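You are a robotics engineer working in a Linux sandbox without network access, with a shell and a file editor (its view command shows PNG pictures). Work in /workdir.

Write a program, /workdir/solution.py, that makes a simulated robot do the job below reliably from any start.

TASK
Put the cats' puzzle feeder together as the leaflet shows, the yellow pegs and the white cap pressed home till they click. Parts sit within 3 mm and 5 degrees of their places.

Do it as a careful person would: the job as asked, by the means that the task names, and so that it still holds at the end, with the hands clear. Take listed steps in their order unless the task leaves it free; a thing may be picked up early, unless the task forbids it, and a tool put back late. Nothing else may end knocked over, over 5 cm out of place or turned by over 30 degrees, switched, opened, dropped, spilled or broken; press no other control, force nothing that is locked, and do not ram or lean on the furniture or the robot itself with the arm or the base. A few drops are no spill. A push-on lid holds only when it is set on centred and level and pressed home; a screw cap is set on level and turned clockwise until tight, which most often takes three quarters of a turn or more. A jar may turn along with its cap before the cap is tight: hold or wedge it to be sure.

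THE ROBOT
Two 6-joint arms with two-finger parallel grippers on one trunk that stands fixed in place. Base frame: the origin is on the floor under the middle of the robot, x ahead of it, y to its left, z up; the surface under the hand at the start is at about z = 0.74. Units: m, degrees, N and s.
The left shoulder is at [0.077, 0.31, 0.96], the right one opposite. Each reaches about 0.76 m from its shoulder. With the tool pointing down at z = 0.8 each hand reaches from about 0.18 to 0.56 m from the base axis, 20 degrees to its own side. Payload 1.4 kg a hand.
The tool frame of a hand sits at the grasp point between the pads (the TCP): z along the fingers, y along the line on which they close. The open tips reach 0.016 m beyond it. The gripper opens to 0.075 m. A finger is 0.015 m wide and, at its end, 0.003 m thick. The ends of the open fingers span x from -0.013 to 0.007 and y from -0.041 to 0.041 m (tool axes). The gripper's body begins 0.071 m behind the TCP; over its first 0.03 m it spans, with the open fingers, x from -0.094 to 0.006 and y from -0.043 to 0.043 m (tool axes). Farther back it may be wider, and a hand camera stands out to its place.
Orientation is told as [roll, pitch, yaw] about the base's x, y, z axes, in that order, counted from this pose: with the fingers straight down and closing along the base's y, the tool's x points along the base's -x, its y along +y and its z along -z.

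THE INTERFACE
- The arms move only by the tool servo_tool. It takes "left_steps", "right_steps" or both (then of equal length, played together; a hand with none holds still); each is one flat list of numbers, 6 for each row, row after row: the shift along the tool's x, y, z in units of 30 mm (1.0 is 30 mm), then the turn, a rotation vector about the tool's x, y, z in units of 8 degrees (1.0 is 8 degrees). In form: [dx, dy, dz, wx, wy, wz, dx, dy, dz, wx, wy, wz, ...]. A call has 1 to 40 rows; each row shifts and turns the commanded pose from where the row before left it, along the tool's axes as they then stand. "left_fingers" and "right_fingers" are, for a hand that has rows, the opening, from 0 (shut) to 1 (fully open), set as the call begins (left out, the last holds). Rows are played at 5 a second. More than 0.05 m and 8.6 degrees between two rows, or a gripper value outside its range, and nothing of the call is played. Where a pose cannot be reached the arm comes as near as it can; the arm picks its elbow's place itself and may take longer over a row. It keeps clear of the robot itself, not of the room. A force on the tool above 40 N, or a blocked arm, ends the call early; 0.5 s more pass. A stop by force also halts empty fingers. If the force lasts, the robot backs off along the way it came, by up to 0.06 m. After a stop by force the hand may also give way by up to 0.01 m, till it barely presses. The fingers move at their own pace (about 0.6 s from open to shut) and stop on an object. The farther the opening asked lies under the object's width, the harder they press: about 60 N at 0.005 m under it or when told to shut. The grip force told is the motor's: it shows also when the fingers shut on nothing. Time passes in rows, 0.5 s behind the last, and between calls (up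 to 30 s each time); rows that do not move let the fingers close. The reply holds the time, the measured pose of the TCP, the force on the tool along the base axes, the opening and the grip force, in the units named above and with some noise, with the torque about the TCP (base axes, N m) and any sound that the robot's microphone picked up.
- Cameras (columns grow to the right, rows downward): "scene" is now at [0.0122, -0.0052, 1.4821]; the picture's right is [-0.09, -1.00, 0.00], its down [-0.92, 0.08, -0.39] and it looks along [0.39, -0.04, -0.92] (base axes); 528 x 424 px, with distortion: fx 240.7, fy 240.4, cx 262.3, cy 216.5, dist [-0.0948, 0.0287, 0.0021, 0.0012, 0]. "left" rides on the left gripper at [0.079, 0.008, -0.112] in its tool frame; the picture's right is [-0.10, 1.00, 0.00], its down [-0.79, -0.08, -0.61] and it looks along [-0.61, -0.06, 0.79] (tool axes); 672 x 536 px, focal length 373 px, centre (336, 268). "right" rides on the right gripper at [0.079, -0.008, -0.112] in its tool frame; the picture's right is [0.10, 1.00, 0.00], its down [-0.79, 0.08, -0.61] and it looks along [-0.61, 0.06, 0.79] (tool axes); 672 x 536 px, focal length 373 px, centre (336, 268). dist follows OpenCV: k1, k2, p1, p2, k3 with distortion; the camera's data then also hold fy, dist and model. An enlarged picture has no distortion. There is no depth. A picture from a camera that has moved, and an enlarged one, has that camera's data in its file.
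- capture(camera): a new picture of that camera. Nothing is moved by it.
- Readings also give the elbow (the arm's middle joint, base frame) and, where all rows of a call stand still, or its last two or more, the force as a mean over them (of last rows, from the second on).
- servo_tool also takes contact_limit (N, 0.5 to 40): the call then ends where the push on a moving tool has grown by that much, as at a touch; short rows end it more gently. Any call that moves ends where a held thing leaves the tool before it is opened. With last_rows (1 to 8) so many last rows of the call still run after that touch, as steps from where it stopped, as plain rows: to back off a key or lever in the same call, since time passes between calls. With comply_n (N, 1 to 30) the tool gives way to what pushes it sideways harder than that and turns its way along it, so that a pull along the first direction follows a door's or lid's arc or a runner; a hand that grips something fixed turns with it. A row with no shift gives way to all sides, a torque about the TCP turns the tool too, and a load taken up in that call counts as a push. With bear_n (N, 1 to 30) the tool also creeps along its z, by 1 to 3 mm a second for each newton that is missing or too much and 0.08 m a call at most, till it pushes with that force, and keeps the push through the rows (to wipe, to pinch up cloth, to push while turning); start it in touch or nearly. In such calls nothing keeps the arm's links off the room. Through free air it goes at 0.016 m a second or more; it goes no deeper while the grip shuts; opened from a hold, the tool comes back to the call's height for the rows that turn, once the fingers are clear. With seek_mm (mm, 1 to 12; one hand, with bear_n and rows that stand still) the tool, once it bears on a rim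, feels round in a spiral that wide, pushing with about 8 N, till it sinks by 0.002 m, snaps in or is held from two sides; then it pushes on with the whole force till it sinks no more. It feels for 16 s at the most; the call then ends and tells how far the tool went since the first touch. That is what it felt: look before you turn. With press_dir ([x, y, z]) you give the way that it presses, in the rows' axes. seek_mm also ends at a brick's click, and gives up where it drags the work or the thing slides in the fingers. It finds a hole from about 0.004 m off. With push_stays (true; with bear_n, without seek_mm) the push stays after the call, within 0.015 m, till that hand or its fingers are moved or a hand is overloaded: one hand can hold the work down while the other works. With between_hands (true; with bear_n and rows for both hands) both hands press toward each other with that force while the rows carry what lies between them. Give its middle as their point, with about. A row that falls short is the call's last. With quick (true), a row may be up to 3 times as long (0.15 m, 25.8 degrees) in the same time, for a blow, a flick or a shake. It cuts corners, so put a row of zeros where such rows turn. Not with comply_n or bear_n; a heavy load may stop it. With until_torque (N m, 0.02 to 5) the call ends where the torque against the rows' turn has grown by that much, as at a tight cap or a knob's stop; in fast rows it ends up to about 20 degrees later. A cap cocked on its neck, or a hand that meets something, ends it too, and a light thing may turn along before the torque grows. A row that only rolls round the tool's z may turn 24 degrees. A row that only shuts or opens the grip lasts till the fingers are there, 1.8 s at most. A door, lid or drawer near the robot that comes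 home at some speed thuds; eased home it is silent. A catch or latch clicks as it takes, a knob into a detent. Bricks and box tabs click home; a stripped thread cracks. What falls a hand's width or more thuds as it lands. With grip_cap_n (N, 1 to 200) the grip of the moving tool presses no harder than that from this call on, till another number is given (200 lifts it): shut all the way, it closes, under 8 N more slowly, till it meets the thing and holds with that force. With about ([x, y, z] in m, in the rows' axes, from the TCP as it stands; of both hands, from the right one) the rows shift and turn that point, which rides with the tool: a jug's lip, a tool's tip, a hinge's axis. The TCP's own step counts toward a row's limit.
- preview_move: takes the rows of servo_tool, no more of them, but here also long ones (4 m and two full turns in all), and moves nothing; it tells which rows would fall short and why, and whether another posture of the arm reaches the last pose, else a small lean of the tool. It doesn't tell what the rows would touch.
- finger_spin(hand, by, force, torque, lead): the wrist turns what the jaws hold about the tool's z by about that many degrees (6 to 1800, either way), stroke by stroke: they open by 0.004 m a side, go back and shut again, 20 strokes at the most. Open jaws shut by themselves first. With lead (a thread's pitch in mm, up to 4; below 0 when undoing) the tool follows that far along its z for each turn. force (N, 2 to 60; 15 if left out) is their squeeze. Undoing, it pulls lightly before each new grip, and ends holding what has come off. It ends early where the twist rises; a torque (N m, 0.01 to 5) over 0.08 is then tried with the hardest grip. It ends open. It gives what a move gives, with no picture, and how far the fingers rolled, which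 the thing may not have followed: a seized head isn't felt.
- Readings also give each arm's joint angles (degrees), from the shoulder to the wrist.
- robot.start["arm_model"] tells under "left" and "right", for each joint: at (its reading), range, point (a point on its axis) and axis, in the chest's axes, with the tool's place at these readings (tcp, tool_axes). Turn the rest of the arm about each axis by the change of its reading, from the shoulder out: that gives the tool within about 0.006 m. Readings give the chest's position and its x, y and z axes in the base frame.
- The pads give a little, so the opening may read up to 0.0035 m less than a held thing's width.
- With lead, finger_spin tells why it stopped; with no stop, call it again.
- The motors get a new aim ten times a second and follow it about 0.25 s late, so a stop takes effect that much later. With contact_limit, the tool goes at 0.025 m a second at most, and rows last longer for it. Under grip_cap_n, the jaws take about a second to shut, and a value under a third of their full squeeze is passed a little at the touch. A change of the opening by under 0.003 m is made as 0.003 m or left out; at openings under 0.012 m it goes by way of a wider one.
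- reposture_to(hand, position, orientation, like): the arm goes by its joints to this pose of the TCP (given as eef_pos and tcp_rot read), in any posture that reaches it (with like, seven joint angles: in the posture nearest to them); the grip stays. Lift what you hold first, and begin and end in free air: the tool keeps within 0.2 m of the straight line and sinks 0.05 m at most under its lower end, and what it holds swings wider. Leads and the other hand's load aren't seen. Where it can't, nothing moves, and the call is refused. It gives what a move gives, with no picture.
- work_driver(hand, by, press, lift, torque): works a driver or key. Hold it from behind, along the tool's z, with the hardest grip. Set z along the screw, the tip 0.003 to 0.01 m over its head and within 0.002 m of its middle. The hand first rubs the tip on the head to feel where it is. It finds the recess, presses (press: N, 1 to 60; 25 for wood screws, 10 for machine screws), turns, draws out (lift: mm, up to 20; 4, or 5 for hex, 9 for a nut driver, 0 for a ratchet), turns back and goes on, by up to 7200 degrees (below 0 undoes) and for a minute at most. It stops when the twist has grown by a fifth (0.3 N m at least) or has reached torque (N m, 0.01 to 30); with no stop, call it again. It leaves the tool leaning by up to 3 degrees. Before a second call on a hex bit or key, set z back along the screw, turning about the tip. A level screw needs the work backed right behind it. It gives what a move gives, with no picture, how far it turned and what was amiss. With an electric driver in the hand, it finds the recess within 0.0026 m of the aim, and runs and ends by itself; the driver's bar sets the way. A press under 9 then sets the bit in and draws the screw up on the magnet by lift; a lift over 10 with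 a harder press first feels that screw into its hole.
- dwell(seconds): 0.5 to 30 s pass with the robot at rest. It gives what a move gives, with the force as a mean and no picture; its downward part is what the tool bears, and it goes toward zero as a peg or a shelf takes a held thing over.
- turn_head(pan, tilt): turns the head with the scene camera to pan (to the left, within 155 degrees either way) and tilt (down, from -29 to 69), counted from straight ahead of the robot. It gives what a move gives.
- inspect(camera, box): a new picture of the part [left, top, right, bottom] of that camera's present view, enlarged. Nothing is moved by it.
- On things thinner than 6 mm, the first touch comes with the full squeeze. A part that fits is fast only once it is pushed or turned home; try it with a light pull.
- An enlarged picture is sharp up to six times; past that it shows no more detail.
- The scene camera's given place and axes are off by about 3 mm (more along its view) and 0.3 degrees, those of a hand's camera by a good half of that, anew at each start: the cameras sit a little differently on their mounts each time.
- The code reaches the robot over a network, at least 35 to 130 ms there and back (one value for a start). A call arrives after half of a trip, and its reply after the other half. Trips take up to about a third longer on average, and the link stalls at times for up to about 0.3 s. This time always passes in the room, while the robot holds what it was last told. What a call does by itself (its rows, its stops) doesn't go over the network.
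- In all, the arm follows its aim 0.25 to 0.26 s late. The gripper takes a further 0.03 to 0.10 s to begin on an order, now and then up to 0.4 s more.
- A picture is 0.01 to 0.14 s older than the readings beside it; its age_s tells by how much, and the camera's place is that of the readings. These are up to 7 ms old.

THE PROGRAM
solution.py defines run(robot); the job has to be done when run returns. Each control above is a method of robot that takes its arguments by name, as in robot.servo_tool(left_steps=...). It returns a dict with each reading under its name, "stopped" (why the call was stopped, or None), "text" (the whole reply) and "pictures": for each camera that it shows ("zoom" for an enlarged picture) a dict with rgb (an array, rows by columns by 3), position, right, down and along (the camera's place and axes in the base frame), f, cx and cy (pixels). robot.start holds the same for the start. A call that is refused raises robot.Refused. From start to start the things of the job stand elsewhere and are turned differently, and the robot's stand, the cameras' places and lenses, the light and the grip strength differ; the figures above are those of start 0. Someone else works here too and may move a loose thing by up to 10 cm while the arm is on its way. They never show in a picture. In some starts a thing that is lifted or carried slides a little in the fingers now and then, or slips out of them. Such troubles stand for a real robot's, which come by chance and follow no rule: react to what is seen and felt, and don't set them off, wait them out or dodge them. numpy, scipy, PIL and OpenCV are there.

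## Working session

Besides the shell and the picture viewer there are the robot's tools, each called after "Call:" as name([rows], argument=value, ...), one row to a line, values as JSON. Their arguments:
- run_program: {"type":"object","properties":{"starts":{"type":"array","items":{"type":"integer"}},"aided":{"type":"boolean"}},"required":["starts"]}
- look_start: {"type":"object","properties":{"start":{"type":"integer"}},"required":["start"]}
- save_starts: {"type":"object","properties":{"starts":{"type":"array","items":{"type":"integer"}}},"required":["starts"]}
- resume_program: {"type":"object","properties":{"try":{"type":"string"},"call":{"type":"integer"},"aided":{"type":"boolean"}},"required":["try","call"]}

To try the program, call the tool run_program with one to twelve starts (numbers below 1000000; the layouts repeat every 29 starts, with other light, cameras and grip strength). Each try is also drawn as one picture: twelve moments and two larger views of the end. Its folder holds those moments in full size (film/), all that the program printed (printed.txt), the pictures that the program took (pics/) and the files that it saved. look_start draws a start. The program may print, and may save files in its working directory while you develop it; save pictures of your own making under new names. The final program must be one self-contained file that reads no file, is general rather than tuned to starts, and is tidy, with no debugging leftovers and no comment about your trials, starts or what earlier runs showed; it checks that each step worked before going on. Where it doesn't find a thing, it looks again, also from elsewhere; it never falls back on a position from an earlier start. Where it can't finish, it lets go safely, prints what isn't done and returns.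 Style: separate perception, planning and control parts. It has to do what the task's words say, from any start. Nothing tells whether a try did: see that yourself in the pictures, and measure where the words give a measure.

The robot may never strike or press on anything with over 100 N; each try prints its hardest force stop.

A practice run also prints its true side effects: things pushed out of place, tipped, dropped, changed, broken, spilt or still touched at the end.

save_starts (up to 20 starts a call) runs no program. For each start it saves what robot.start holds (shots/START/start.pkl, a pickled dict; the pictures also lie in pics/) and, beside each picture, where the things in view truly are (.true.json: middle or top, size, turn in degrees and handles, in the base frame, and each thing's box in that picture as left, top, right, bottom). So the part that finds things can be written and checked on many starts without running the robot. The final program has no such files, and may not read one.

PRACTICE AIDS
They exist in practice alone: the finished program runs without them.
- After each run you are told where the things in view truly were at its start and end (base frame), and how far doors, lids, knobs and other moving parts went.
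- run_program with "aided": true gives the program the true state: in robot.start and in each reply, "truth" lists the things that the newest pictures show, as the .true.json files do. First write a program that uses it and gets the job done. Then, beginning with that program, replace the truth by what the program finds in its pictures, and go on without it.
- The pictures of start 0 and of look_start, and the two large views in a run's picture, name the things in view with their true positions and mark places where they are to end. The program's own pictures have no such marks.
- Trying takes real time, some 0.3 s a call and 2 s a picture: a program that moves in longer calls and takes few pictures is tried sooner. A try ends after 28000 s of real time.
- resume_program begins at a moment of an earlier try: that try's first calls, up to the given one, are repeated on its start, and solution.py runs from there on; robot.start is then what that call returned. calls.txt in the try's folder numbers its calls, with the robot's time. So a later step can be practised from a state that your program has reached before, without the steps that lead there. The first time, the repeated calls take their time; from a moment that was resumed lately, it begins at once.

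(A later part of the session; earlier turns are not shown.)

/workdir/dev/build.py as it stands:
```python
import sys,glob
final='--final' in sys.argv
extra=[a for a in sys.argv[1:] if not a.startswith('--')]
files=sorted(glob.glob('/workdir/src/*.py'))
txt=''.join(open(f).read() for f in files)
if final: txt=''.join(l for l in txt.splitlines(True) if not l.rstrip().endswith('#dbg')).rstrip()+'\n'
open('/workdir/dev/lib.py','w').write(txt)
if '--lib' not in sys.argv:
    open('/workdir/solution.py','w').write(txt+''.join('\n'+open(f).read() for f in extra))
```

Call:
run_program(starts=[21,18,23,2003])

```text
start 21: the program ran to its end; ended at 1242 s after 1137 calls; force stops 0; side effects: none; picture: runs/040_start21/film.png
truly, at the start (base frame, m): puzzle board middle [0.513, -0.135, 0.773], turned 33.0 degrees; treat cup middle [0.457, 0.111, 0.764], turned 150.0 degrees; cup lid middle [0.325, 0.248, 0.754], turned -156.0 degrees; treat cup middle [0.47, 0.324, 0.758], turned 167.0 degrees; cup lid middle [0.584, 0.325, 0.754], turned 173.0 degrees; treat cup middle [0.615, 0.129, 0.764], turned -92.0 degrees; cup lid middle [0.539, 0.191, 0.76], turned -121.0 degrees; paw tunnel middle [0.671, -0.572, 0.771], turned 45.0 degrees; paddle spinner middle [0.508, -0.533, 0.76], turned -49.0 degrees; puzzle peg middle [0.38, -0.396, 0.747], turned -68.0 degrees; puzzle peg middle [0.645, -0.474, 0.753], turned 106.0 degrees; puzzle peg middle [0.607, -0.403, 0.747], turned 60.0 degrees; puzzle peg middle [0.645, -0.427, 0.753], turned -158.0 degrees; axle cap middle [0.429, -0.527, 0.755], turned -4.0 degrees; spinner board middle [0.526, -0.499, 0.75], turned -94.0 degrees; cup board middle [0.533, 0.171, 0.743], turned -92.0 degrees
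truly, at the end (base frame, m): puzzle board middle [0.363, -0.039, 0.773], turned -9.0 degrees; treat cup middle [0.372, 0.016, 0.77], turned 125.0 degrees; cup lid middle [0.371, 0.017, 0.795], turned 170.0 degrees; treat cup middle [0.46, 0.001, 0.77], turned 110.0 degrees; cup lid middle [0.283, 0.029, 0.795], turned 112.0 degrees; treat cup middle [0.283, 0.03, 0.77], turned -157.0 degrees; cup lid middle [0.459, 0.002, 0.795], turned -154.0 degrees; paw tunnel middle [0.256, -0.069, 0.784], turned 171.0 degrees; paddle spinner middle [0.453, -0.101, 0.78], turned -55.0 degrees; puzzle peg middle [0.375, -0.116, 0.783], turned -53.0 degrees; puzzle peg middle [0.332, -0.056, 0.783], turned -66.0 degrees; puzzle peg middle [0.324, -0.107, 0.783], turned -24.0 degrees; puzzle peg middle [0.383, -0.064, 0.783], turned -156.0 degrees; axle cap middle [0.453, -0.1, 0.805], turned 64.0 degrees
Setback: the right hand doesn't see the board where it was
Setback: the right hand doesn't see the board where it was
Setback: the right hand doesn't see the board where it was
Setback: the cap doesn't go in
The feeder is put together.

start 18: the program ran to its end; ended at 914 s after 839 calls; force stops 0; side effects: none; picture: runs/040_start18/film.png
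truly, at the start (base frame, m): puzzle board middle [0.444, 0.036, 0.773], turned 85.0 degrees; treat cup middle [0.36, 0.284, 0.758], turned -11.0 degrees; cup lid middle [0.411, 0.378, 0.76], turned 145.0 degrees; treat cup middle [0.508, 0.295, 0.764], turned -110.0 degrees; cup lid middle [0.511, 0.466, 0.754], turned -71.0 degrees; treat cup middle [0.616, 0.295, 0.764], turned -89.0 degrees; cup lid middle [0.596, 0.369, 0.76], turned 171.0 degrees; paw tunnel middle [0.712, -0.445, 0.768], turned 67.0 degrees; paddle spinner middle [0.521, -0.401, 0.76], turned 31.0 degrees; puzzle peg middle [0.371, -0.317, 0.747], turned 136.0 degrees; puzzle peg middle [0.525, -0.241, 0.747], turned 98.0 degrees; puzzle peg middle [0.578, -0.242, 0.747], turned 102.0 degrees; puzzle peg middle [0.605, -0.265, 0.753], turned 94.0 degrees; axle cap middle [0.445, -0.378, 0.755], turned 0.0 degrees; spinner board middle [0.541, -0.343, 0.75], turned -90.0 degrees
truly, at the end (base frame, m): puzzle board middle [0.348, -0.008, 0.773], turned 111.0 degrees; treat cup middle [0.329, -0.111, 0.77], turned -78.0 degrees; cup lid middle [0.296, -0.028, 0.795], turned 82.0 degrees; treat cup middle [0.296, -0.027, 0.77], turned -168.0 degrees; cup lid middle [0.33, -0.111, 0.795], turned -150.0 degrees; treat cup middle [0.265, 0.057, 0.77], turned 179.0 degrees; cup lid middle [0.265, 0.057, 0.795], turned 113.0 degrees; paw tunnel middle [0.428, -0.085, 0.784], turned 111.0 degrees; paddle spinner middle [0.356, 0.099, 0.78], turned 66.0 degrees; puzzle peg middle [0.428, -0.008, 0.783], turned -134.0 degrees; puzzle peg middle [0.379, -0.027, 0.783], turned -127.0 degrees; puzzle peg middle [0.409, 0.04, 0.783], turned -103.0 degrees; puzzle peg middle [0.361, 0.022, 0.783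], turned -76.0 degrees; axle cap middle [0.357, 0.1, 0.805], turned 76.0 degrees
Setback: the left hand doesn't see the lid where it was
The feeder is put together.

start 23: the program ran to its end; ended at 862 s after 743 calls; force stops 0; side effects: none; picture: runs/040_start23/film.png
truly, at the start (base frame, m): puzzle board middle [0.473, -0.167, 0.773], turned 158.0 degrees; treat cup middle [0.464, 0.237, 0.764], turned 26.0 degrees; cup lid middle [0.306, 0.317, 0.754], turned 139.0 degrees; treat cup middle [0.539, 0.267, 0.764], turned 20.0 degrees; cup lid middle [0.462, 0.35, 0.754], turned -130.0 degrees; treat cup middle [0.574, 0.356, 0.758], turned -164.0 degrees; cup lid middle [0.618, 0.221, 0.76], turned -58.0 degrees; paw tunnel middle [0.61, -0.47, 0.777], turned -90.0 degrees; paddle spinner middle [0.5, -0.456, 0.76], turned -81.0 degrees; puzzle peg middle [0.416, -0.361, 0.754], turned -51.0 degrees; puzzle peg middle [0.395, -0.499, 0.752], turned -106.0 degrees; puzzle peg middle [0.619, -0.355, 0.753], turned -97.0 degrees; puzzle peg middle [0.609, -0.416, 0.753], turned -108.0 degrees; axle cap middle [0.29, -0.449, 0.749], turned -31.0 degrees; cup board middle [0.53, 0.225, 0.743], turned -90.0 degrees; spinner board middle [0.53, -0.435, 0.75], turned -90.0 degrees
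truly, at the end (base frame, m): puzzle board middle [0.357, -0.055, 0.773], turned 114.0 degrees; treat cup middle [0.307, -0.077, 0.77], turned -28.0 degrees; cup lid middle [0.307, -0.077, 0.795], turned 61.0 degrees; treat cup middle [0.344, -0.16, 0.77], turned -61.0 degrees; cup lid middle [0.344, -0.159, 0.795], turned 163.0 degrees; treat cup middle [0.271, 0.004, 0.77], turned 43.0 degrees; cup lid middle [0.27, 0.004, 0.795], turned -136.0 degrees; paw tunnel middle [0.441, -0.128, 0.784], turned -66.0 degrees; paddle spinner middle [0.359, 0.053, 0.78], turned -21.0 degrees; puzzle peg middle [0.388, -0.072, 0.783], turned -90.0 degrees; puzzle peg middle [0.436, -0.051, 0.783], turned -52.0 degrees; puzzle peg middle [0.415, -0.003, 0.783], turned -97.0 degrees; puzzle peg middle [0.367, -0.024, 0.783], turned -171.0 degrees; axle cap middle [0.359, 0.053, 0.805], turned 71.0 degrees
Setback: the right arm was stopped: stopped in row 16 (right hand): the held thing left the tool; the commanded pose is now the measured one
Setback: the right arm was stopped: stopped in row 20 (right hand): the held thing left the tool; the commanded pose is now the measured one
Setback: the left hand doesn't see the cup where it was
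The feeder is put together.

start 2003: the program ran to its end; ended at 818 s after 717 calls; force stops 1, the hardest at 40 N; side effects: none; picture: runs/040_start2003/film.png
truly, at the start (base frame, m): puzzle board middle [0.551, 0.035, 0.773], turned 73.0 degrees; treat cup middle [0.331, 0.28, 0.758], turned -66.0 degrees; cup lid middle [0.426, 0.378, 0.76], turned 105.0 degrees; treat cup middle [0.53, 0.335, 0.764], turned -90.0 degrees; cup lid middle [0.589, 0.405, 0.76], turned -78.0 degrees; treat cup middle [0.458, 0.509, 0.758], turned 139.0 degrees; cup lid middle [0.632, 0.522, 0.754], turned -5.0 degrees; paw tunnel middle [0.593, -0.275, 0.777], turned -7.0 degrees; paddle spinner middle [0.509, -0.365, 0.76], turned 0.0 degrees; puzzle peg middle [0.369, -0.261, 0.747], turned 127.0 degrees; puzzle peg middle [0.487, -0.259, 0.753], turned 105.0 degrees; puzzle peg middle [0.508, -0.205, 0.753], turned -91.0 degrees; puzzle peg middle [0.498, -0.295, 0.753], turned -26.0 degrees; axle cap middle [0.349, -0.331, 0.749], turned -70.0 degrees; cup board middle [0.53, 0.375, 0.743], turned -90.0 degrees; spinner board middle [0.53, -0.285, 0.75], turned -90.0 degrees
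truly, at the end (base frame, m): puzzle board middle [0.36, 0.008, 0.773], turned 117.0 degrees; treat cup middle [0.311, -0.018, 0.77], turned -118.0 degrees; cup lid middle [0.354, -0.098, 0.795], turned 35.0 degrees; treat cup middle [0.269, 0.062, 0.77], turned -176.0 degrees; cup lid middle [0.31, -0.018, 0.795], turned -178.0 degrees; treat cup middle [0.353, -0.098, 0.77], turned 55.0 degrees; cup lid middle [0.269, 0.062, 0.795], turned -146.0 degrees; paw tunnel middle [0.448, -0.06, 0.784], turned -63.0 degrees; paddle spinner middle [0.357, 0.116, 0.78], turned 72.0 degrees; puzzle peg middle [0.439, 0.016, 0.783], turned -138.0 degrees; puzzle peg middle [0.369, 0.039, 0.783], turned 113.0 degrees; puzzle peg middle [0.415, 0.063, 0.783], turned -171.0 degrees; puzzle peg middle [0.392, -0.007, 0.783], turned -168.0 degrees; axle cap middle [0.357, 0.116, 0.805], turned -79.0 degrees
Setback: the left arm was stopped: stopped in row 23 (left hand): the held thing left the tool; the commanded pose is now the measured one
The feeder is put together.
```

```bash
cd /workdir; for s in 21 18 23 2003; do echo == $s; grep -E "^[0-9]+ +(after|depth|landed (peg|cap)|shove)|SETBACK|ff .*True" runs/040_start$s/log.txt | cut -c1-135; done | grep -v "^.*landed cap" | head -120
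```

```text
== 21
505 landed peg foot-entry [0.4 -1.5 -5.0] miss [-0.8 2.7 0.0] tilt 1.19
509   after False [1.3 1.9 -6.3 | 0.0 -0.3 0.2] [-1, 1, 1] r 0.52
510   depth 11.15
511   ff 15.17 True [0.9 3.7 -5.0 | 0.6 0.2 -0.2] [2, -2, 15]
512   after True [1.4 1.9 -2.9 | 0.0 0.0 -0.1] [1, 0, 0] r 0.52
562 landed peg foot-entry [0.6 -1.5 -4.0] miss [-0.7 1.8 0.0] tilt 1.08
566   after False [0.3 0.8 -5.8 | -0.1 0.2 -0.2] [0, 0, 1] r 0.48
567   depth 9.79
570   ff 26.00 True [-2.6 7.1 -9.6 | 1.2 0.6 0.0] [1, -1, 23]
571   after True [0.5 1.8 -4.6 | 0.0 -0.1 0.0] [2, -2, 1] r 0.48
625 landed peg foot-entry [-1.4 -1.4 -2.4] miss [-2.0 0.6 0.0] tilt 0.31
638 landed peg foot-entry [0.9 -1.6 -4.7] miss [-0.8 2.0 0.0] tilt 0.33
642   after False [0.3 0.8 -5.6 | -0.0 0.4 -0.1] [1, 0, 1] r 0.48
643   depth 10.41
645   ff 21.67 True [-0.5 4.6 -7.0 | 0.8 0.2 -0.1] [2, -2, 20]
646   after True [0.6 1.7 -3.8 | 0.0 -0.1 -0.0] [0, 0, 1] r 0.48
725 landed peg foot-entry [1.5 -1.7 -4.6] miss [-0.4 0.9 0.0] tilt 1.94
727   ff 16.67 True [-0.6 1.7 -11.1 | 0.5 0.2 -0.3] [2, 0, 15]
728   after True [1.1 1.2 -9.5 | 0.3 -0.0 -0.1] [0, 1, 0] r 0.44
798 SETBACK the right hand doesn't see the board where it was
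851   after False [3.1 0.7 0.9 | 0.2 -0.6 0.1] [0, 0, 0] r 0.43
852   depth 2.26
859 SETBACK the right hand doesn't see the board where it was
902 SETBACK the right hand doesn't see the board where it was
954   after False [3.3 -0.1 0.7 | 0.3 -0.6 -0.3] [0, 0, 1] r 0.44
955   depth 2.50
971   after False [1.8 1.4 0.6 | 0.9 -0.4 0.6] [-1, 0, 0] r 0.44
972   depth 2.40
988   after False [3.4 -0.4 1.2 | 0.3 -0.6 -0.1] [0, -1, 1] r 0.44
989   depth 1.98
1005   after False [2.7 0.8 0.8 | 0.5 -0.3 -0.1] [0, 1, 1] r 0.44
1006   depth 2.32
1022   after False [2.1 0.5 1.1 | 0.3 -0.6 -0.0] [1, 0, 0] r 0.44
1023   depth 1.96
1039   after False [2.9 1.1 0.9 | 0.5 -0.5 -0.1] [0, 0, 0] r 0.44
1040   depth 2.25
1056   after False [2.8 1.2 0.9 | 0.6 -0.6 -0.1] [1, 1, 0] r 0.43
1057   depth 1.97
1073   after False [2.9 0.3 1.1 | 0.1 -0.5 -0.2] [0, -1, 0] r 0.43
1074   depth 1.72
1075 SETBACK the cap doesn't go in
1125   ff 16.67 True [-0.7 -1.6 -6.8 | -0.6 0.2 -0.2] [-3, -2, 16]
1126   after True [1.3 -1.9 -4.5 | -0.2 -0.1 -0.5] [1, 0, 1] r 0.43
== 18
356 SETBACK the left hand doesn't see the lid where it was
549 landed peg foot-entry [0.7 -0.7 -5.5] miss [-1.4 1.8 0.0] tilt 2.41
552   ff 20.00 True [-2.1 1.2 -13.6 | 1.3 0.3 -0.2] [-3, 2, 16]
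553   after True [-1.0 0.4 -9.6 | 1.0 -0.0 -0.2] [-1, 1, 0] r 0.48
608 landed peg foot-entry [3.9 -3.0 -2.2] miss [3.2 -1.7 0.0] tilt 1.75
620 landed peg foot-entry [0.5 -0.9 -4.0] miss [-0.9 1.5 0.0] tilt 0.71
623   ff 20.00 True [-2.5 1.7 -13.4 | 1.0 0.3 -0.2] [-1, 0, 18]
624   after True [-0.9 0.1 -9.4 | 0.6 -0.2 -0.1] [0, 0, 1] r 0.45
678 landed peg foot-entry [0.7 -0.8 -5.1] miss [-1.7 1.9 0.0] tilt 2.79
682   after False [-0.7 0.4 -4.8 | 0.6 -0.1 0.2] [0, 1, 1] r 0.43
683   depth 10.07
686   ff 26.00 True [-5.2 2.9 -10.3 | 0.8 0.8 -0.1] [0, 0, 24]
687   after True [-1.4 0.4 -4.3 | 0.2 0.1 0.0] [0, -1, 2] r 0.43
738 landed peg foot-entry [0.2 -0.2 -3.4] miss [-0.8 2.0 0.0] tilt 1.68
742   after False [-1.7 -0.5 -5.4 | 0.2 0.3 -0.2] [-1, 0, 2] r 0.40
743   depth 9.47
745   ff 21.67 True [-2.6 2.1 -7.5 | 0.6 0.5 -0.3] [0, -2, 20]
746   after True [-1.5 0.3 -3.8 | 0.2 0.2 -0.3] [-1, 0, 2] r 0.40
822   after False [0.6 2.6 -8.1 | 0.1 -0.3 0.2] [0, -1, 1] r 0.50
823   depth 10.34
826   ff 26.00 True [-5.3 -2.5 -9.1 | -1.2 0.8 0.5] [-1, 0, 25]
827   after True [-0.2 1.4 -1.7 | -0.2 -0.2 0.2] [0, 1, 2] r 0.50
== 23
49 SETBACK the right arm was stopped: stopped in row 16 (right hand): the held thing left the tool; the commanded pose is now the measu
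67 SETBACK the right arm was stopped: stopped in row 20 (right hand): the held thing left the tool; the commanded pose is now the measu
98 SETBACK the left hand doesn't see the cup where it was
419 landed peg foot-entry [-0.3 -0.5 -4.4] miss [0.4 3.3 0.0] tilt 2.86
421   ff 16.67 True [-2.7 0.4 -11.6 | 0.6 0.4 -0.0] [3, -3, 15]
422   after True [-1.7 -1.4 -6.9 | 0.0 -0.0 -0.1] [-1, 2, 1] r 0.51
473 landed peg foot-entry [0.4 -0.7 -4.6] miss [-1.1 2.2 0.0] tilt 0.20
475   ff 16.67 True [-2.1 -0.1 -12.4 | 1.0 0.1 -0.3] [-2, 2, 14]
476   after True [-0.6 -1.2 -8.3 | 0.5 -0.3 -0.2] [0, 0, 1] r 0.49
529 landed peg foot-entry [2.5 -1.4 -5.1] miss [-0.3 1.4 0.0] tilt 0.37
533   after False [1.7 -2.0 1.0 | 0.3 -1.1 -0.2] [0, 0, 1] r 0.47
534   depth 4.85
546 landed peg foot-entry [-0.9 0.3 -2.2] miss [-2.4 1.7 0.0] tilt 0.97
550   after False [0.0 -3.1 1.8 | -0.5 0.2 -0.3] [-1, 0, 0] r 0.47
551   depth 1.56
563 landed peg foot-entry [-0.6 0.8 -2.4] miss [0.0 3.2 0.0] tilt 0.64
567   after False [-0.5 -4.4 2.2 | -0.9 0.3 -0.0] [0, 0, 1] r 0.47
568   depth 0.83
580 landed peg foot-entry [0.2 -3.1 -1.5] miss [-1.2 -3.5 0.0] tilt 0.11
593 landed peg foot-entry [1.1 0.5 -3.9] miss [-2.5 -0.6 0.0] tilt 0.97
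597   after True [-1.1 0.3 -8.6 | 0.0 0.3 -0.3] [0, 1, 0] r 0.47
648 landed peg foot-entry [0.4 -1.0 -5.3] miss [-1.9 2.2 0.0] tilt 2.05
650   ff 16.67 True [-1.7 0.4 -11.3 | 0.6 0.6 -0.1] [2, -2, 14]
651   after True [0.1 -1.0 -8.2 | 0.4 0.1 -0.0] [0, 1, 0] r 0.44
727   after False [-1.3 1.8 1.1 | 0.2 0.2 0.2] [0, 0, 1] r 0.46
728   depth 8.48
731   ff 26.00 True [-5.7 -2.9 -7.3 | -1.1 1.0 0.1] [-2, 0, 24]
732   after True [-1.7 1.2 -1.1 | -0.2 0.1 0.1] [0, 0, 2] r 0.46
== 2003
49 SETBACK the left arm was stopped: stopped in row 23 (left hand): the held thing left the tool; the commanded pose is now the measure
416 landed peg foot-entry [0.8 -0.8 -5.3] miss [-1.2 1.8 0.0] tilt 0.32
419   ff 20.00 True [-2.0 1.1 -13.8 | 0.7 0.4 -0.2] [-3, 1, 17]
420   after True [-0.6 0.2 -9.1 | 0.5 0.1 -0.1] [-1, 1, 0] r 0.47
471 landed peg foot-entry [0.7 -1.0 -5.9] miss [-1.5 1.8 0.0] tilt 0.31
473   ff 16.67 True [-1.4 1.0 -11.5 | 0.3 0.3 -0.3] [3, -3, 15]
474   after True [-0.7 0.4 -8.4 | 0.1 0.0 -0.2] [0, 1, 1] r 0.45
527 landed peg foot-entry [0.6 -0.8 -4.5] miss [-1.4 1.8 0.0] tilt 0.95
530 SETBACK the left arm was stopped: stopped in row 2 (left hand): the force on the tool passed its limit at 40 N (the readings are fr
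531   after True [-0.8 0.4 -8.7 | 0.5 0.2 0.1] [0, 0, -2] r 0.42
582 landed peg foot-entry [2.1 -0.2 -2.7] miss [2.6 2.3 0.0] tilt 0.51
595 landed peg foot-entry [0.1 -1.8 -5.0] miss [1.0 2.8 0.0] tilt 0.96
599   after False [-0.8 1.6 -5.3 | -0.1 0.1 -0.5] [-1, 0, 1] r 0.40
600   depth 10.28
602   ff 21.67 True [-3.4 5.0 -8.5 | 0.9 0.3 -0.4] [2, -2, 19]
603   after True [-0.4 2.0 -4.1 | 0.1 -0.3 -0.3] [0, 0, 0] r 0.40
704   ff 20.00 True [-0.0 -1.5 -9.7 | -0.9 0.5 0.1] [0, 2, 19]
705   after True [0.9 1.9 -4.7 | -0.0 0.2 0.2] [-1, -2, 0] r 0.51
```

```bash
cd /workdir; grep -E "^(52[6-9]|53[01]) " runs/040_start2003/log.txt | cut -c1-260; awk '$1>=780 && $1<=990' runs/040_start21/log.txt | grep -vE "ff |eased|press " | cut -c1-150
```

```text
526   held peg [-0.1 0.0 0.2 | -0.0 0.3 0.2] score 0.90
527   board [-1.1 -0.7 -0.5 | 0.0 -0.1 -0.1] share 0.72
527 landed peg foot-entry [0.6 -0.8 -4.5] miss [-1.4 1.8 0.0] tilt 0.95
528   ff 11.67 False [-1.4 1.3 -6.5 | 0.5 0.3 -0.0] [0, -1, 12]
529   ff 16.67 False [-1.8 1.8 -8.6 | 0.7 0.3 -0.1] [-2, 0, 14]
530     ! ['heard: snap', 'stopped in row 2 (left hand): the force on the tool passed its limit at 40 N (the readings are from after the stop); the commanded pose is now the measured one'] stopped in row 2 (left hand): the force on the tool passed its limit at
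530 SETBACK the left arm was stopped: stopped in row 2 (left hand): the force on the tool passed its limit at 40 N (the readings are from after the stop); the commanded pose is now the measured one
531   eased z 65.06
531   after True [-0.8 0.4 -8.7 | 0.5 0.2 0.1] [0, 0, -2] r 0.42
780   part cap [2.3 -1.0 2.1] turn 2.20 score 0.82
782   check cap [-0.7 -0.8 -2.1] turn 0.49 score 0.82
783     go r [0.7 0.6 1.5 | -0.1 -0.2 -0.1] w 32.30
784     go r [-0.3 -0.2 -0.5 | 0.1 0.1 -0.0] w 32.30
784   reached r [-0.3 -0.2 -2.5 | -0.4 -0.4 -0.2] along 2.47
785   grip 16.70
787   held cap [-2.5 0.1 3.1 | -0.3 5.8 0.0] score 0.87
787 ONWARD Seating -0.03 right r0.43 tilt16 spin-2 lean-1 m35 el91 [444.9 -100.4 818.5]
789   held cap [-0.1 -0.0 -0.0 | 0.1 0.4 -0.0] score 0.85
790   board [-2.7 -1.8 2.8 | -0.4 0.4 -0.5] share 0.55
792   held cap [0.1 -0.0 -0.1 | -0.1 0.3 0.2] score 0.87
793   board [-1.1 0.3 -0.2 | -0.2 0.1 0.1] share 0.47
794     go r [0.7 -0.8 -0.3 | -0.0 0.1 0.0] w 16.70
795     go r [-0.8 0.9 -0.8 | 0.0 0.1 0.0] w 16.70
797   held cap [0.2 -0.0 -0.3 | -0.0 0.0 0.1] score 0.87
798   board [0.6 -0.1 -0.8 | 0.4 0.3 0.2] share 0.44
798 SETBACK the right hand doesn't see the board where it was
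810   held cap [-0.4 0.0 0.6 | -0.0 1.0 -0.1] score 0.86
815   let go z 22.14
817   let go z 70.91
827 SURVEY real 1187 cpu 166 sim 985 [361.9 -34.0] -9.57 seated 12 loose 1 trays 4
827 PICK cap [391.2 -299.9 749.3] t 2.78 merit -0.00 right r0.33 tilt12 spin4 lean-1 m50 el122 (0, 0, 4, 0, 9, 0, 11, 10, 0) w18+14 scoop0
829   part cap [0.3 -0.4 -0.3] turn 2.88 score 0.91
831   check cap [-0.0 -0.8 -1.4] turn 0.92 score 0.73
832     go r [0.6 1.0 -0.0 | -0.0 0.1 0.1] w 32.00
833     go r [-1.5 -1.4 0.0 | -0.0 0.1 -0.2] w 32.00
833   reached r [-1.5 -1.4 -2.0 | -0.3 0.4 0.0] along 1.95
834   grip 16.70
836   held cap [-2.0 0.1 3.1 | -0.2 6.5 -0.1] score 0.87
836 ONWARD Seating -0.02 right r0.43 tilt15 spin3 lean1 m34 el90 [444.2 -101.4 819.8]
838   held cap [-0.0 0.0 -0.0 | -0.0 0.8 -0.0] score 0.87
839   board [-1.1 -0.9 0.8 | -0.1 0.1 -0.5] share 0.52
841   held cap [0.1 -0.0 -0.1 | -0.0 -0.0 0.1] score 0.87
842   board [0.5 0.1 -0.7 | 0.2 0.4 0.2] share 0.47
843     go r [-0.3 -0.4 -0.0 | 0.0 0.1 -0.0] w 16.70
844     go r [-0.3 -0.1 -0.2 | 0.0 -0.0 0.0] w 16.70
846   held cap [0.3 0.0 -0.5 | 0.1 -0.2 -0.2] score 0.87
847   board [-0.8 -0.7 0.1 | 0.2 0.1 0.1] share 0.47
847 landed cap foot-entry [-0.2 1.3 -3.4] miss [-3.1 -0.7 0.0] tilt 0.85
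851   after False [3.1 0.7 0.9 | 0.2 -0.6 0.1] [0, 0, 0] r 0.43
852   held cap [-0.2 -0.0 0.3 | -0.1 0.4 -0.0] score 0.87
852   depth 2.26
855   held cap [-0.2 0.0 0.2 | -0.1 -0.0 -0.0] score 0.87
856   board [0.6 0.5 1.0 | -0.0 -0.0 0.3] share 0.52
858   held cap [0.1 -0.0 -0.1 | -0.1 -0.1 0.0] score 0.87
859   board [0.2 -1.5 -0.4 | -0.1 0.1 -0.1] share 0.44
859 SETBACK the right hand doesn't see the board where it was
870   held cap [-0.4 0.1 0.6 | -0.2 0.6 0.1] score 0.87
875   let go z 20.60
877   let go z 68.15
887 SURVEY real 1261 cpu 173 sim 1035 [361.9 -34.0] -9.57 seated 12 loose 1 trays 4
887 PICK cap [389.9 -300.3 749.5] t 2.43 merit -0.00 right r0.33 tilt12 spin-1 lean-1 m50 el122 (0, 0, 4, 0, 9, 0, 11, 10, 0) w18+14 scoop0
889   part cap [-0.4 -0.7 -0.2] turn 3.35 score 0.90
891   check cap [0.8 -0.3 -1.5] turn 0.69 score 0.69
892     go r [0.3 -0.1 -1.4 | 0.4 0.0 -0.0] w 32.00
893     go r [0.2 -0.3 0.9 | -0.0 -0.1 0.0] w 32.00
893   reached r [0.2 -0.3 -1.1 | -0.0 -0.1 0.1] along 1.09
894   grip 16.70
896   held cap [-1.9 0.1 2.9 | -0.2 6.6 -0.1] score 0.88
896 ONWARD Seating -0.03 right r0.43 tilt16 spin3 lean1 m35 el91 [445.1 -100.9 820.4]
898   held cap [-0.0 -0.0 0.1 | -0.0 0.4 0.0] score 0.87
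899   board [-0.6 -0.9 0.4 | -0.1 0.1 -0.4] share 0.51
901   held cap [0.0 -0.0 -0.0 | -0.0 0.2 0.0] score 0.87
902   board [0.6 -0.9 -0.4 | 0.0 0.2 -0.1] share 0.45
902 SETBACK the right hand doesn't see the board where it was
913   held cap [-0.2 0.0 0.3 | 0.0 1.0 0.0] score 0.88
918   let go z 22.85
920   let go z 74.05
930 SURVEY real 1306 cpu 179 sim 1073 [361.9 -34.0] -9.58 seated 12 loose 1 trays 4
930 PICK cap [388.3 -301.9 749.3] t 2.73 merit -0.00 right r0.33 tilt12 spin-3 lean-2 m50 el122 (0, 0, 4, 0, 9, 0, 11, 10, 0) w18+14 scoop0
932   part cap [-0.7 -0.5 0.2] turn 3.61 score 0.90
934   check cap [1.3 -0.4 -1.7] turn 0.50 score 0.69
935     go r [1.0 0.3 -0.0 | 0.1 -0.0 0.1] w 32.00
936     go r [0.1 -0.6 -0.3 | -0.0 -0.0 -0.1] w 32.00
936   reached r [0.1 -0.6 -2.3 | -0.4 0.5 -0.1] along 2.31
937   grip 16.70
939   held cap [-1.7 0.1 2.9 | -0.4 6.1 0.1] score 0.85
939 ONWARD Seating -0.02 right r0.43 tilt16 spin3 lean0 m35 el91 [445.6 -100.6 819.3]
941   held cap [-0.0 0.0 0.0 | 0.1 0.4 -0.3] score 0.84
942   board [-0.7 -0.8 0.2 | -0.0 -0.0 -0.3] share 0.53
944   held cap [0.1 0.0 -0.0 | -0.2 0.3 0.2] score 0.87
945   board [-0.4 0.5 -1.0 | 0.0 0.3 0.1] share 0.47
946     go r [0.8 -0.7 0.3 | 0.0 -0.1 -0.0] w 16.70
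947     go r [-0.8 -0.8 0.0 | 0.0 0.1 0.1] w 16.70
949   held cap [0.2 -0.0 -0.4 | 0.0 0.0 -0.0] score 0.87
950   board [-0.2 -0.1 0.5 | 0.2 0.0 -0.0] share 0.48
950 landed cap foot-entry [-0.8 1.3 -3.4] miss [-3.8 -0.7 0.0] tilt 0.29
954   after False [3.3 -0.1 0.7 | 0.3 -0.6 -0.3] [0, 0, 1] r 0.44
955   held cap [-0.1 -0.0 0.2 | -0.1 0.2 0.0] score 0.87
955   depth 2.50
958   held cap [-0.2 0.0 0.3 | 0.1 -0.0 -0.1] score 0.87
959   board [1.0 -0.2 0.6 | 0.0 0.0 0.2] share 0.51
961   held cap [0.0 0.0 -0.1 | -0.1 -0.0 0.1] score 0.87
962   board [0.2 -1.0 -0.6 | -0.0 -0.0 -0.2] share 0.46
963     go r [0.5 -0.7 0.2 | -0.1 0.3 -0.1] w 16.70
964     go r [0.7 -0.1 -0.4 | 0.0 -0.0 -0.1] w 16.70
966   held cap [0.1 -0.0 -0.1 | 0.1 0.1 -0.1] score 0.87
967   board [-0.1 -0.6 -0.2 | 0.0 -0.0 -0.1] share 0.48
967 landed cap foot-entry [2.5 1.5 -3.5] miss [-0.7 -0.7 0.0] tilt 0.52
971   after False [1.8 1.4 0.6 | 0.9 -0.4 0.6] [-1, 0, 0] r 0.44
972   held cap [-0.0 0.0 0.0 | -0.1 0.2 0.1] score 0.87
972   depth 2.40
975   held cap [-0.1 0.0 0.2 | 0.1 -0.2 -0.1] score 0.87
976   board [-0.4 1.5 0.7 | -0.0 0.0 0.4] share 0.50
978   held cap [0.1 -0.0 -0.1 | 0.1 0.1 -0.1] score 0.87
979   board [-0.2 -0.0 -0.7 | -0.1 -0.0 -0.1] share 0.46
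980     go r [0.3 0.2 1.3 | 0.1 -0.1 0.1] w 16.70
981     go r [0.1 0.3 -1.4 | 0.0 -0.0 0.0] w 16.70
983   held cap [0.1 -0.0 -0.1 | -0.0 0.2 -0.0] score 0.87
984   board [-0.4 0.2 -0.2 | 0.0 -0.0 -0.1] share 0.49
984 landed cap foot-entry [3.5 2.3 -3.4] miss [0.4 0.2 0.0] tilt 0.76
988   after False [3.4 -0.4 1.2 | 0.3 -0.6 -0.1] [0, -1, 1] r 0.44
989   held cap [-0.0 -0.0 0.0 | 0.0 -0.1 -0.1] score 0.87
989   depth 1.98
```

```bash
cd /workdir; cat dev/lk.py; python3 dev/build.py --lib >/dev/null 2>&1; python3 dev/build.py dev/dbg.py; python3 dev/lk.py 040_start21 967 966; grep -n "def board_edges" -B42 -A22 src/e_finding.py
```

```text
from lib import *
from vis import *
import glob,sys,os
K={k.name:k for k in KINDS}
def rd(run,n=None):
    f=run if n is None else sorted(glob.glob(f'/workdir/runs/{run}*/L{n:04d}_*.pkl'))[0]
    d=pickle.load(open(f,'rb')); d['tag']=f.split('_')[-1][:-4]; d['file']=f
    d['view']=View(np.float32(cv2.imdecode(d['jpg'],1))/170,d['camera'],d['f'],d['centre'])
    for k,v in list(d.items()):
        if isinstance(v,tuple) and isinstance(v[0],str): d[k]=Part(K[v[1]],*v[2:]) if v[0]=='part' else cv2.imdecode(v[1],0)>0
    if 'seated' in d: d['seated']=[SEATS[i] for i in d['seated']]
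    return d
def files(run,tag='*'): return sorted(glob.glob(f'/workdir/runs/{run}*/L*_{tag}.pkl'))
def dots(v,edges,hidden=None,tol=.0006):
    im=np.uint8(np.clip(v.rgb*255,0,255))
    if hidden is not None: im[hidden^(cv2.erode(np.uint8(hidden),np.ones((3,3)))>0)]=(255,0,255)
    for e in edges:
        if not len(e.points): continue
        t=max(.9,tol*v.scale(e.points.mean(0)))
        for p,d,w in zip(v.project(e.points),e.offsets,e.weights):
            cv2.circle(im,tuple(np.int32(np.rint(p*4))),7,(0,255,0) if w>.5 and abs(d)<t else (255,0,0) if w>.5 else (0,0,255),-1,shift=2)
    return im
def scene_from(d):
    B,parts,trays,walls,table=d['scene']; return Scene(B,d['seated'],[Part(K[n],p) for n,p in parts],trays,walls,table)
def show(d):
    v=d['view']
    if d['tag']=='board': return dots(v,board_edges(v,d['seen'],d['seated'],.0008,d['hidden']),d['hidden'])
    if d['tag']=='survey':
        im=np.uint8(np.clip(v.rgb*255,0,255))
        if d['scene']:
            sc=scene_from(d)
            for pcs in [[p] for p in sc.supports()]+[p.pieces() for p in sc.loose]:
                for p in v.project(silhouette(v,pcs,5)[0]): cv2.circle(im,tuple(np.int32(np.clip(p,-9,9999))),1,(255,0,0),-1)
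        return im[:,200:-200]
    if d['tag']=='fingers': return dots(v,[])
    return dots(v,part_edges(v,d['seen'],.0006,d['hidden']),d['hidden'])
if __name__=='__main__':
    a=[x for x in sys.argv[1:] if '=' not in x]; o=dict(x.split('=') for x in sys.argv[1:] if '=' in x)
    ims=[];lab=[];run=None
    for x in a:
        if '_' in x: run=x+'/../'+x if 0 else x; continue
        ims.append(show(rd(glob.glob(f'/workdir/runs/{run}/L{int(x):04d}_*.pkl')[0]))); lab.append(run[4:].replace('start','')+':'+x)
    montage(ims,int(o.get('c',3)),scale=float(o.get('s',.85)),labels=lab)
56-    size = int(np.linalg.norm(half) / CELL) + 5
57-    x, y = np.meshgrid(*[np.arange(-size, size + 1) * CELL] * 2, indexing="ij")
58-    best = (-np.inf, None)
59-    for yaw in range(0, 180, 3):
60-        c, s = np.cos(np.radians(yaw)), np.sin(np.radians(yaw))
61-        beyond = np.maximum(np.abs(c * x + s * y) - half[0], np.abs(c * y - s * x) - half[1])
62-        kernel = np.float32(ramp(beyond, CELL / 2, -CELL / 2) * 2 - (beyond < 3 * CELL))
63-        fit = cv2.filter2D(np.float32(evidence), -1, kernel / (4 * half[0] * half[1] / CELL ** 2),
64-                           borderType=cv2.BORDER_CONSTANT)
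65-        _, cover, _, cell = cv2.minMaxLoc(fit)
66-        if cover > best[0]:
67-            best = (cover, pose(rot(Z, yaw), (*plan_points(cell), TABLE)))
68-    return best[1], best[0]
69-
70-
71-def rectangle_rim(view, frame, half, z, spacing=0.006):
72-    """Points on a level rectangle of a frame, with the outward normals in the picture."""
73-    points, outward = [], []
74-    for axis, sign in itertools.product((0, 1), (1, -1)):
75-        along = np.arange(-half[1 - axis] + spacing, half[1 - axis] - spacing / 2, spacing)
76-        side = np.full((len(along), 3), z)
77-        side[:, axis], side[:, 1 - axis] = sign * half[axis], along
78-        points.append(side)
79-        outward.append(np.tile(sign * frame[:3, axis], (len(along), 1)))
80-    points, outward = apply(frame, np.vstack(points)), np.vstack(outward)
81-    return points, curve_normals(view, points, np.cross(frame[:3, 2], outward), outward)
82-
83-
84-def is_free(middle, seated):
85-    """Whether no part sits at that place of the board."""
86-    return all(np.linalg.norm(seat.position[:2] - middle) > 0.025 for seat in seated)
87-
88-
89-def board_circles(view, board, seated, spacing=2.5):
90-    """Points on the rims of the board's empty holes, with the outward normals in the picture."""
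91-    openings = ([(middle, WELL_RADIUS) for middle in WELLS] + [(middle, PEG_HOLE_RADIUS) for middle in PEG_HOLES]
92-                + [(middle, TUNNEL_HOLE_RADIUS) for middle in TUNNEL_HOLES])
93-    circles = [circle(view, board, (*middle, BOARD_TOP), radius, spacing)
94-               for middle, radius in openings if is_free(middle, seated)]
95-    return np.vstack([np.zeros((0, 3))] + [c[0] for c in circles]), np.vstack([np.zeros((0, 2))] + [c[1] for c in circles])
96-
97-
98:def board_edges(view, board, seated, reach, hidden):
99-    """The board's holes and rim and the outlines of the parts seated on it, measured in a picture."""
100-    found, hidden = [], hidden.copy()
101-    parts = sorted((seat.within(board) for seat in seated), key=lambda p: np.linalg.norm(p.position - view.eye))
102-    for part in parts:
103-        if view.local(part.position)[2] > 0.05 and view.inside(view.project(part.position), -40):
104-            if part.kind not in (SPINNER, CAP):  # the spinner may have turned
105-                found += [replace(e, trust=0.15) for e in part_edges(view, part, reach, hidden)]
106-            hidden |= view.cover(part.pieces(), 3)
107-    if not any(part.kind is SPINNER for part in parts):
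108-        hidden |= view.cover([apply(board, AXLE_PIECE)], 3)
109-    middle = view.on_level(view.centre, TABLE)
110-    nearest = apply(board, np.clip(apply(inverse(board), middle), (*-BOARD_HALF, 0), (*BOARD_HALF, 0)))
111-    reach = reach * view.f / max(np.linalg.norm(nearest - view.eye), 0.15)
112-    rim = find_edges(view, *rectangle_rim(view, board, BOARD_HALF, BOARD_TOP), reach, hidden, board_rim_strength)
113-    holes = find_edges(view, *board_circles(view, board, seated), reach, hidden, hollow_strength)
114-    return found + [holes, replace(rim, trust=0.5)]
115-
116-
117-def fit_board(view, guess, seated, hidden, spread, reaches=(0.008, 0.005, 0.003, 0.002, 0.0015)):
118-    """Fits the board near a guess. Returns its pose and the share of the edges that were found."""
119-    board, _, edges = refine(guess, lambda b, reach: board_edges(view, b, seated, reach, hidden), spread, reaches)
120-    found, looked = agreement(edges, 0.001)
```

View /workdir/v/m.png

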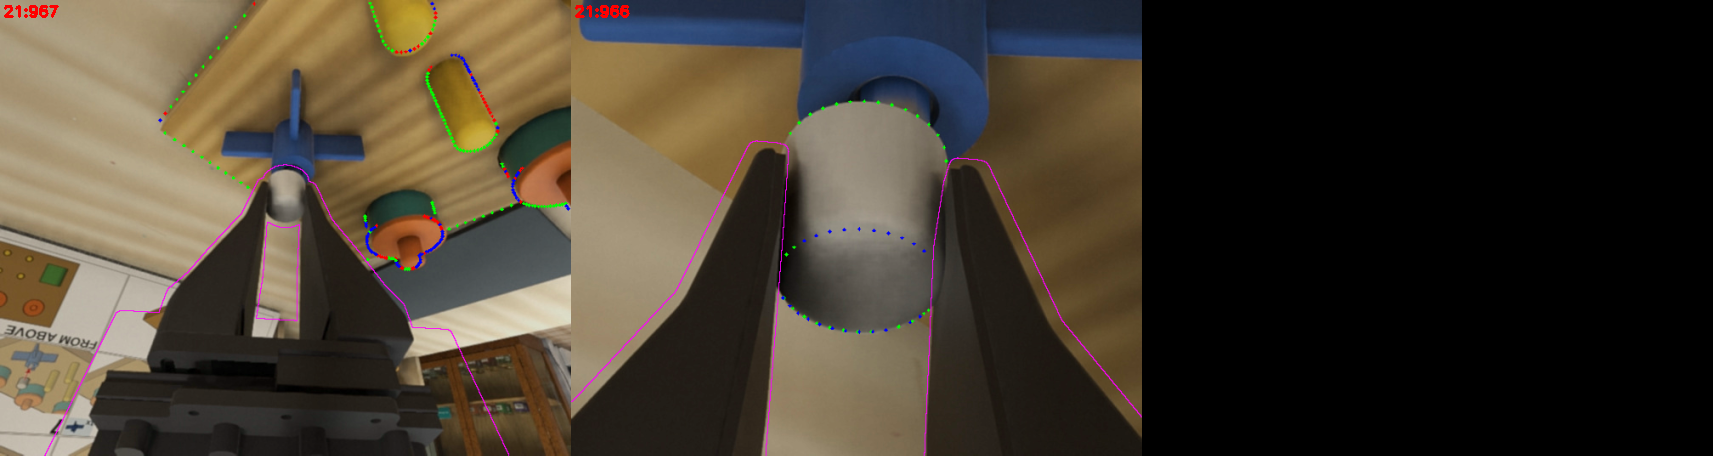

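```bash
cd /workdir; sed -n 1,177p src/c_things.py | grep -vE "^\s*$" | sed -n 4,150p
```

```text
def ring(radius, z, count=32, middle=(0, 0)):
    a = (np.arange(count) + 0.5) * 2 * np.pi / count
    return np.c_[middle[0] + radius * np.cos(a), middle[1] + radius * np.sin(a), np.full(count, z)]
def lathe(*profile, middle=(0, 0), count=32):
    """A convex round piece from (radius, height) pairs in millimetres."""
    return np.vstack([ring(r / 1000, z / 1000, count, middle) for r, z in profile])
def prism(corners, half_length):
    """A convex piece from (x, z) corners in millimetres, drawn out along y."""
    return np.array([(x, y, z) for x, z in corners for y in (-half_length, half_length)]) / 1000
def surface_points(pieces, spacing):
    """Points all over the faces of convex pieces, about that far apart, with the pieces' corners."""
    points = []
    for piece in pieces:
        for a, b, c in piece[ConvexHull(piece).simplices]:
            count = int(max(np.linalg.norm(b - a), np.linalg.norm(c - a), np.linalg.norm(c - b)) / spacing * 1.5) + 1
            i, j = np.tril_indices(count + 1)
            points.append(a + np.outer(count - i, b - a) / count + np.outer(j, c - a) / count)
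    points = np.vstack(list(pieces) + points)
    return points[np.unique(np.rint(points / spacing), axis=0, return_index=True)[1]]
def tunnel_pieces():
    arc = np.radians(np.linspace(0, 180, 13))
    wall = [[(r * np.cos(a), 2.5 + r * np.sin(a)) for r in (23.2, 26.5)] for a in arc]
    pieces = [prism(a + b, 28) for a, b in zip(wall[:-1], wall[1:])]
    for s in (1, -1):
        pieces.append(prism([(s * x, z) for x in (23.2, 26.5) for z in (-17, 2.5)], 28))
        pieces.append(prism([(s * x, z) for x, z in ((17.5, -17), (26.5, -17), (17.5, -12), (23.2, -8))], 28))
    return pieces + [lathe((1.8, -29), (3.5, -27), (3.5, -17), middle=(s * 0.0215, 0), count=16) for s in (1, -1)]
def spinner_pieces():
    paddle = np.vstack([block((-38, -1, -13.5), (38, 1, 2.6)), block((-37, -2, -13.5), (37, 2, 2.6)),
                        block((-37, -1, -14.5), (37, 1, 3.6))])
    return [lathe((11.1, -14.5), (11.1, 14.5)), paddle, paddle @ rot(Z, 90)]
@dataclass(eq=False)
class Kind:
    """A sort of part. Its frame lies in the middle of its bounding box, with z up as it sits on the feeder."""
    name: str
    pieces: list  # convex pieces
    colour: tuple  # hue, hue tolerance, least saturation; None for white
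    area: float  # the least area that it shows
    depth: float  # how far it goes in or on
    capture: float  # from how far off its chamfers lead it in
    clicks: bool = False
    rims: tuple = ()  # circles: radius, height, facing up (1) or down (-1), darker (1) or lighter (-1) within
    period: int = 0  # the turn about z after which it looks the same; 0 for round parts
    def __post_init__(self):
        self.skin = surface_points(self.pieces, 0.003)
        self.faces = [np.unique(ConvexHull(piece).equations.round(7), axis=0) for piece in self.pieces]
        self.radius = np.linalg.norm(self.skin, axis=1).max()
        self.bottom = self.skin[:, 2].min()
CUP = Kind("cup", [lathe((21.5, -18), (23, -16.5), (23, 18))], (180, 22, 0.42), 16e-4, 0.014, 0.002,
           rims=((0.0197, 0.018, 1, 1),))
LID = Kind("lid", [lathe((18, -14.5), (19.5, -7.2)), lathe((24, -7.2), (24, -4.3), (23, -3.4)),
                   lathe((7.5, -4), (7.3, 12), (5, 14.5))], (21, 7, 0.46), 12e-4, 0.0075, 0.002)
TUNNEL = Kind("tunnel", tunnel_pieces(), (102, 28, 0.35), 12e-4, 0.012, 0.002, period=180)
PEG = Kind("peg", [lathe((3.3, -29), (4.5, -27), (4.5, -17)), lathe((8, -17), (7.2, 26.8), (5.2, 29))],
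           (49, 7, 0.58), 5e-4, 0.012, 0.0015, clicks=True)
SPINNER = Kind("spinner", spinner_pieces(), (219, 20, 0.45), 12e-4, 0.040, 0.002,
               rims=((0.0046, 0.014, 1, 1), (0.0046, -0.014, -1, 1)), period=90)
CAP = Kind("cap", [lathe((9, -9), (9, 7), (8.4, 8.4), (7, 9))], None, 2e-4, 0.010, 0.0015, clicks=True,
           rims=((0.0043, -0.009, -1, 1), (0.009, -0.009, -1, -1), (0.0085, 0.0083, 1, -1)))
KINDS = (CUP, LID, TUNNEL, PEG, SPINNER, CAP)
# The board's frame lies under its middle, with x along the row of wells.
BOARD_HALF, BOARD_TOP = np.array([0.15, 0.10]), 0.026
WELLS = [(-0.09, 0.055), (0.0, 0.055), (0.09, 0.055)]
PEG_HOLES = [(-0.028, -0.022), (0.024, -0.022), (-0.028, -0.074), (0.024, -0.074)]
TUNNEL_HOLES = [(-0.1215, -0.048), (-0.0785, -0.048)]
AXLE = (0.098, -0.048)
WELL_RADIUS, PEG_HOLE_RADIUS, TUNNEL_HOLE_RADIUS = 0.0237, 0.00475, 0.00395
AXLE_PIECE = lathe((4, 26), (4, 65), (3, 66), middle=AXLE, count=16)
BOARD_PIECE = box_corners((*-BOARD_HALF, 0), (*BOARD_HALF, BOARD_TOP))
TABLE, TABLE_WIDTH = 0.74, 1.2
# The trays that the parts come on; the larger one bears a rack for the pegs and a stand for the tunnel.
CUP_TRAY = [block((-125, -80, 0), (125, 80, 6))]
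SPINNER_TRAY = [block((-125, -85, 0), (125, 85, 6)), block((-110, 37, 6), (110, 65, 20)),
                block((50, -72, 6), (110, 2, 20))]
@dataclass(eq=False)
class Part:
    """A part at a pose."""
    kind: Kind
    pose: np.ndarray
    score: float = 1.0
    sunk: float = -1.0  # how much of its foot is hidden in a hole
    shaded: bool = False  # between the fingers, none of its faces is bright
    @property
    def position(self):
        return self.pose[:3, 3]
    @property
    def tilt(self):
        return angle_between(self.pose[:3, 2], Z)
    @property
    def foot(self):
        return apply(self.pose, self.kind.bottom * Z)
    @property
    def entry(self):
        """Where the foot of a part that is seated so begins to go in."""
        return self.foot + self.kind.depth * Z
    def pieces(self):
        return [apply(self.pose, piece) for piece in self.kind.pieces]
    def skin(self):
        return apply(self.pose, self.kind.skin)
    def within(self, frame):
        """The same part, with its pose taken as relative to that frame."""
        return replace(self, pose=frame @ self.pose)
def seats(kind, middles, z, yaw=0):
    sunk = -1 if kind in (SPINNER, CAP) else kind.depth
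    return [Part(kind, pose(rot(Z, yaw), (*middle, z)), sunk=sunk) for middle in middles]
# Where the parts end, in the board's frame and in the leaflet's order.
SEATS = (seats(CUP, WELLS, 0.030) + seats(LID, WELLS, 0.055) + seats(TUNNEL, [np.mean(TUNNEL_HOLES, 0)], 0.043)
         + seats(PEG, PEG_HOLES, 0.043) + seats(SPINNER, [AXLE], 0.0405, 45) + seats(CAP, [AXLE], 0.065))
def turn_apart(kind, a, b):
    """The angle between two orientations of a part, its symmetry allowed for."""
    if not kind.period:
        return angle_between(a[:3, 2], b[:3, 2])
    return min(gap(a, b @ pose(rot(Z, yaw)))[1] for yaw in range(0, 360, kind.period))
def spun(tilts, step, end=360):
    return [rot(Z, yaw) @ tilt for tilt in tilts for yaw in range(0, end, step)]
def resting_turns(kind):
    """The orientations in which a part rests on a flat top."""
    upright, flipped = [np.eye(3)], [rot(X, 180)]
    if kind is PEG:
        return spun([rot(X, 90)], 12)
    if kind is SPINNER:
        return spun(upright, 10, 90) + spun([rot(X, 90) @ rot(Z, 45), rot(X, 157) @ rot(Z, 45)], 20)
    if kind is TUNNEL:
        return spun([rot(X, 23), rot(X, 90), rot(Y, 90)], 15)
    if kind is LID:
        return upright + spun([rot(X, 132)], 30)
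    return upright + flipped + spun([rot(X, 90)], 15)
def likely_turns(kind):
    """The orientations in which a part may be found: also standing in holes, or propped on an edge."""
    others = {PEG: [np.eye(3)], TUNNEL: spun([np.eye(3), rot(X, 180)], 15, 180), LID: spun([rot(X, 17)], 30),
              SPINNER: spun([rot(X, 180)], 10, 90)}
    return resting_turns(kind) + others.get(kind, [])
```

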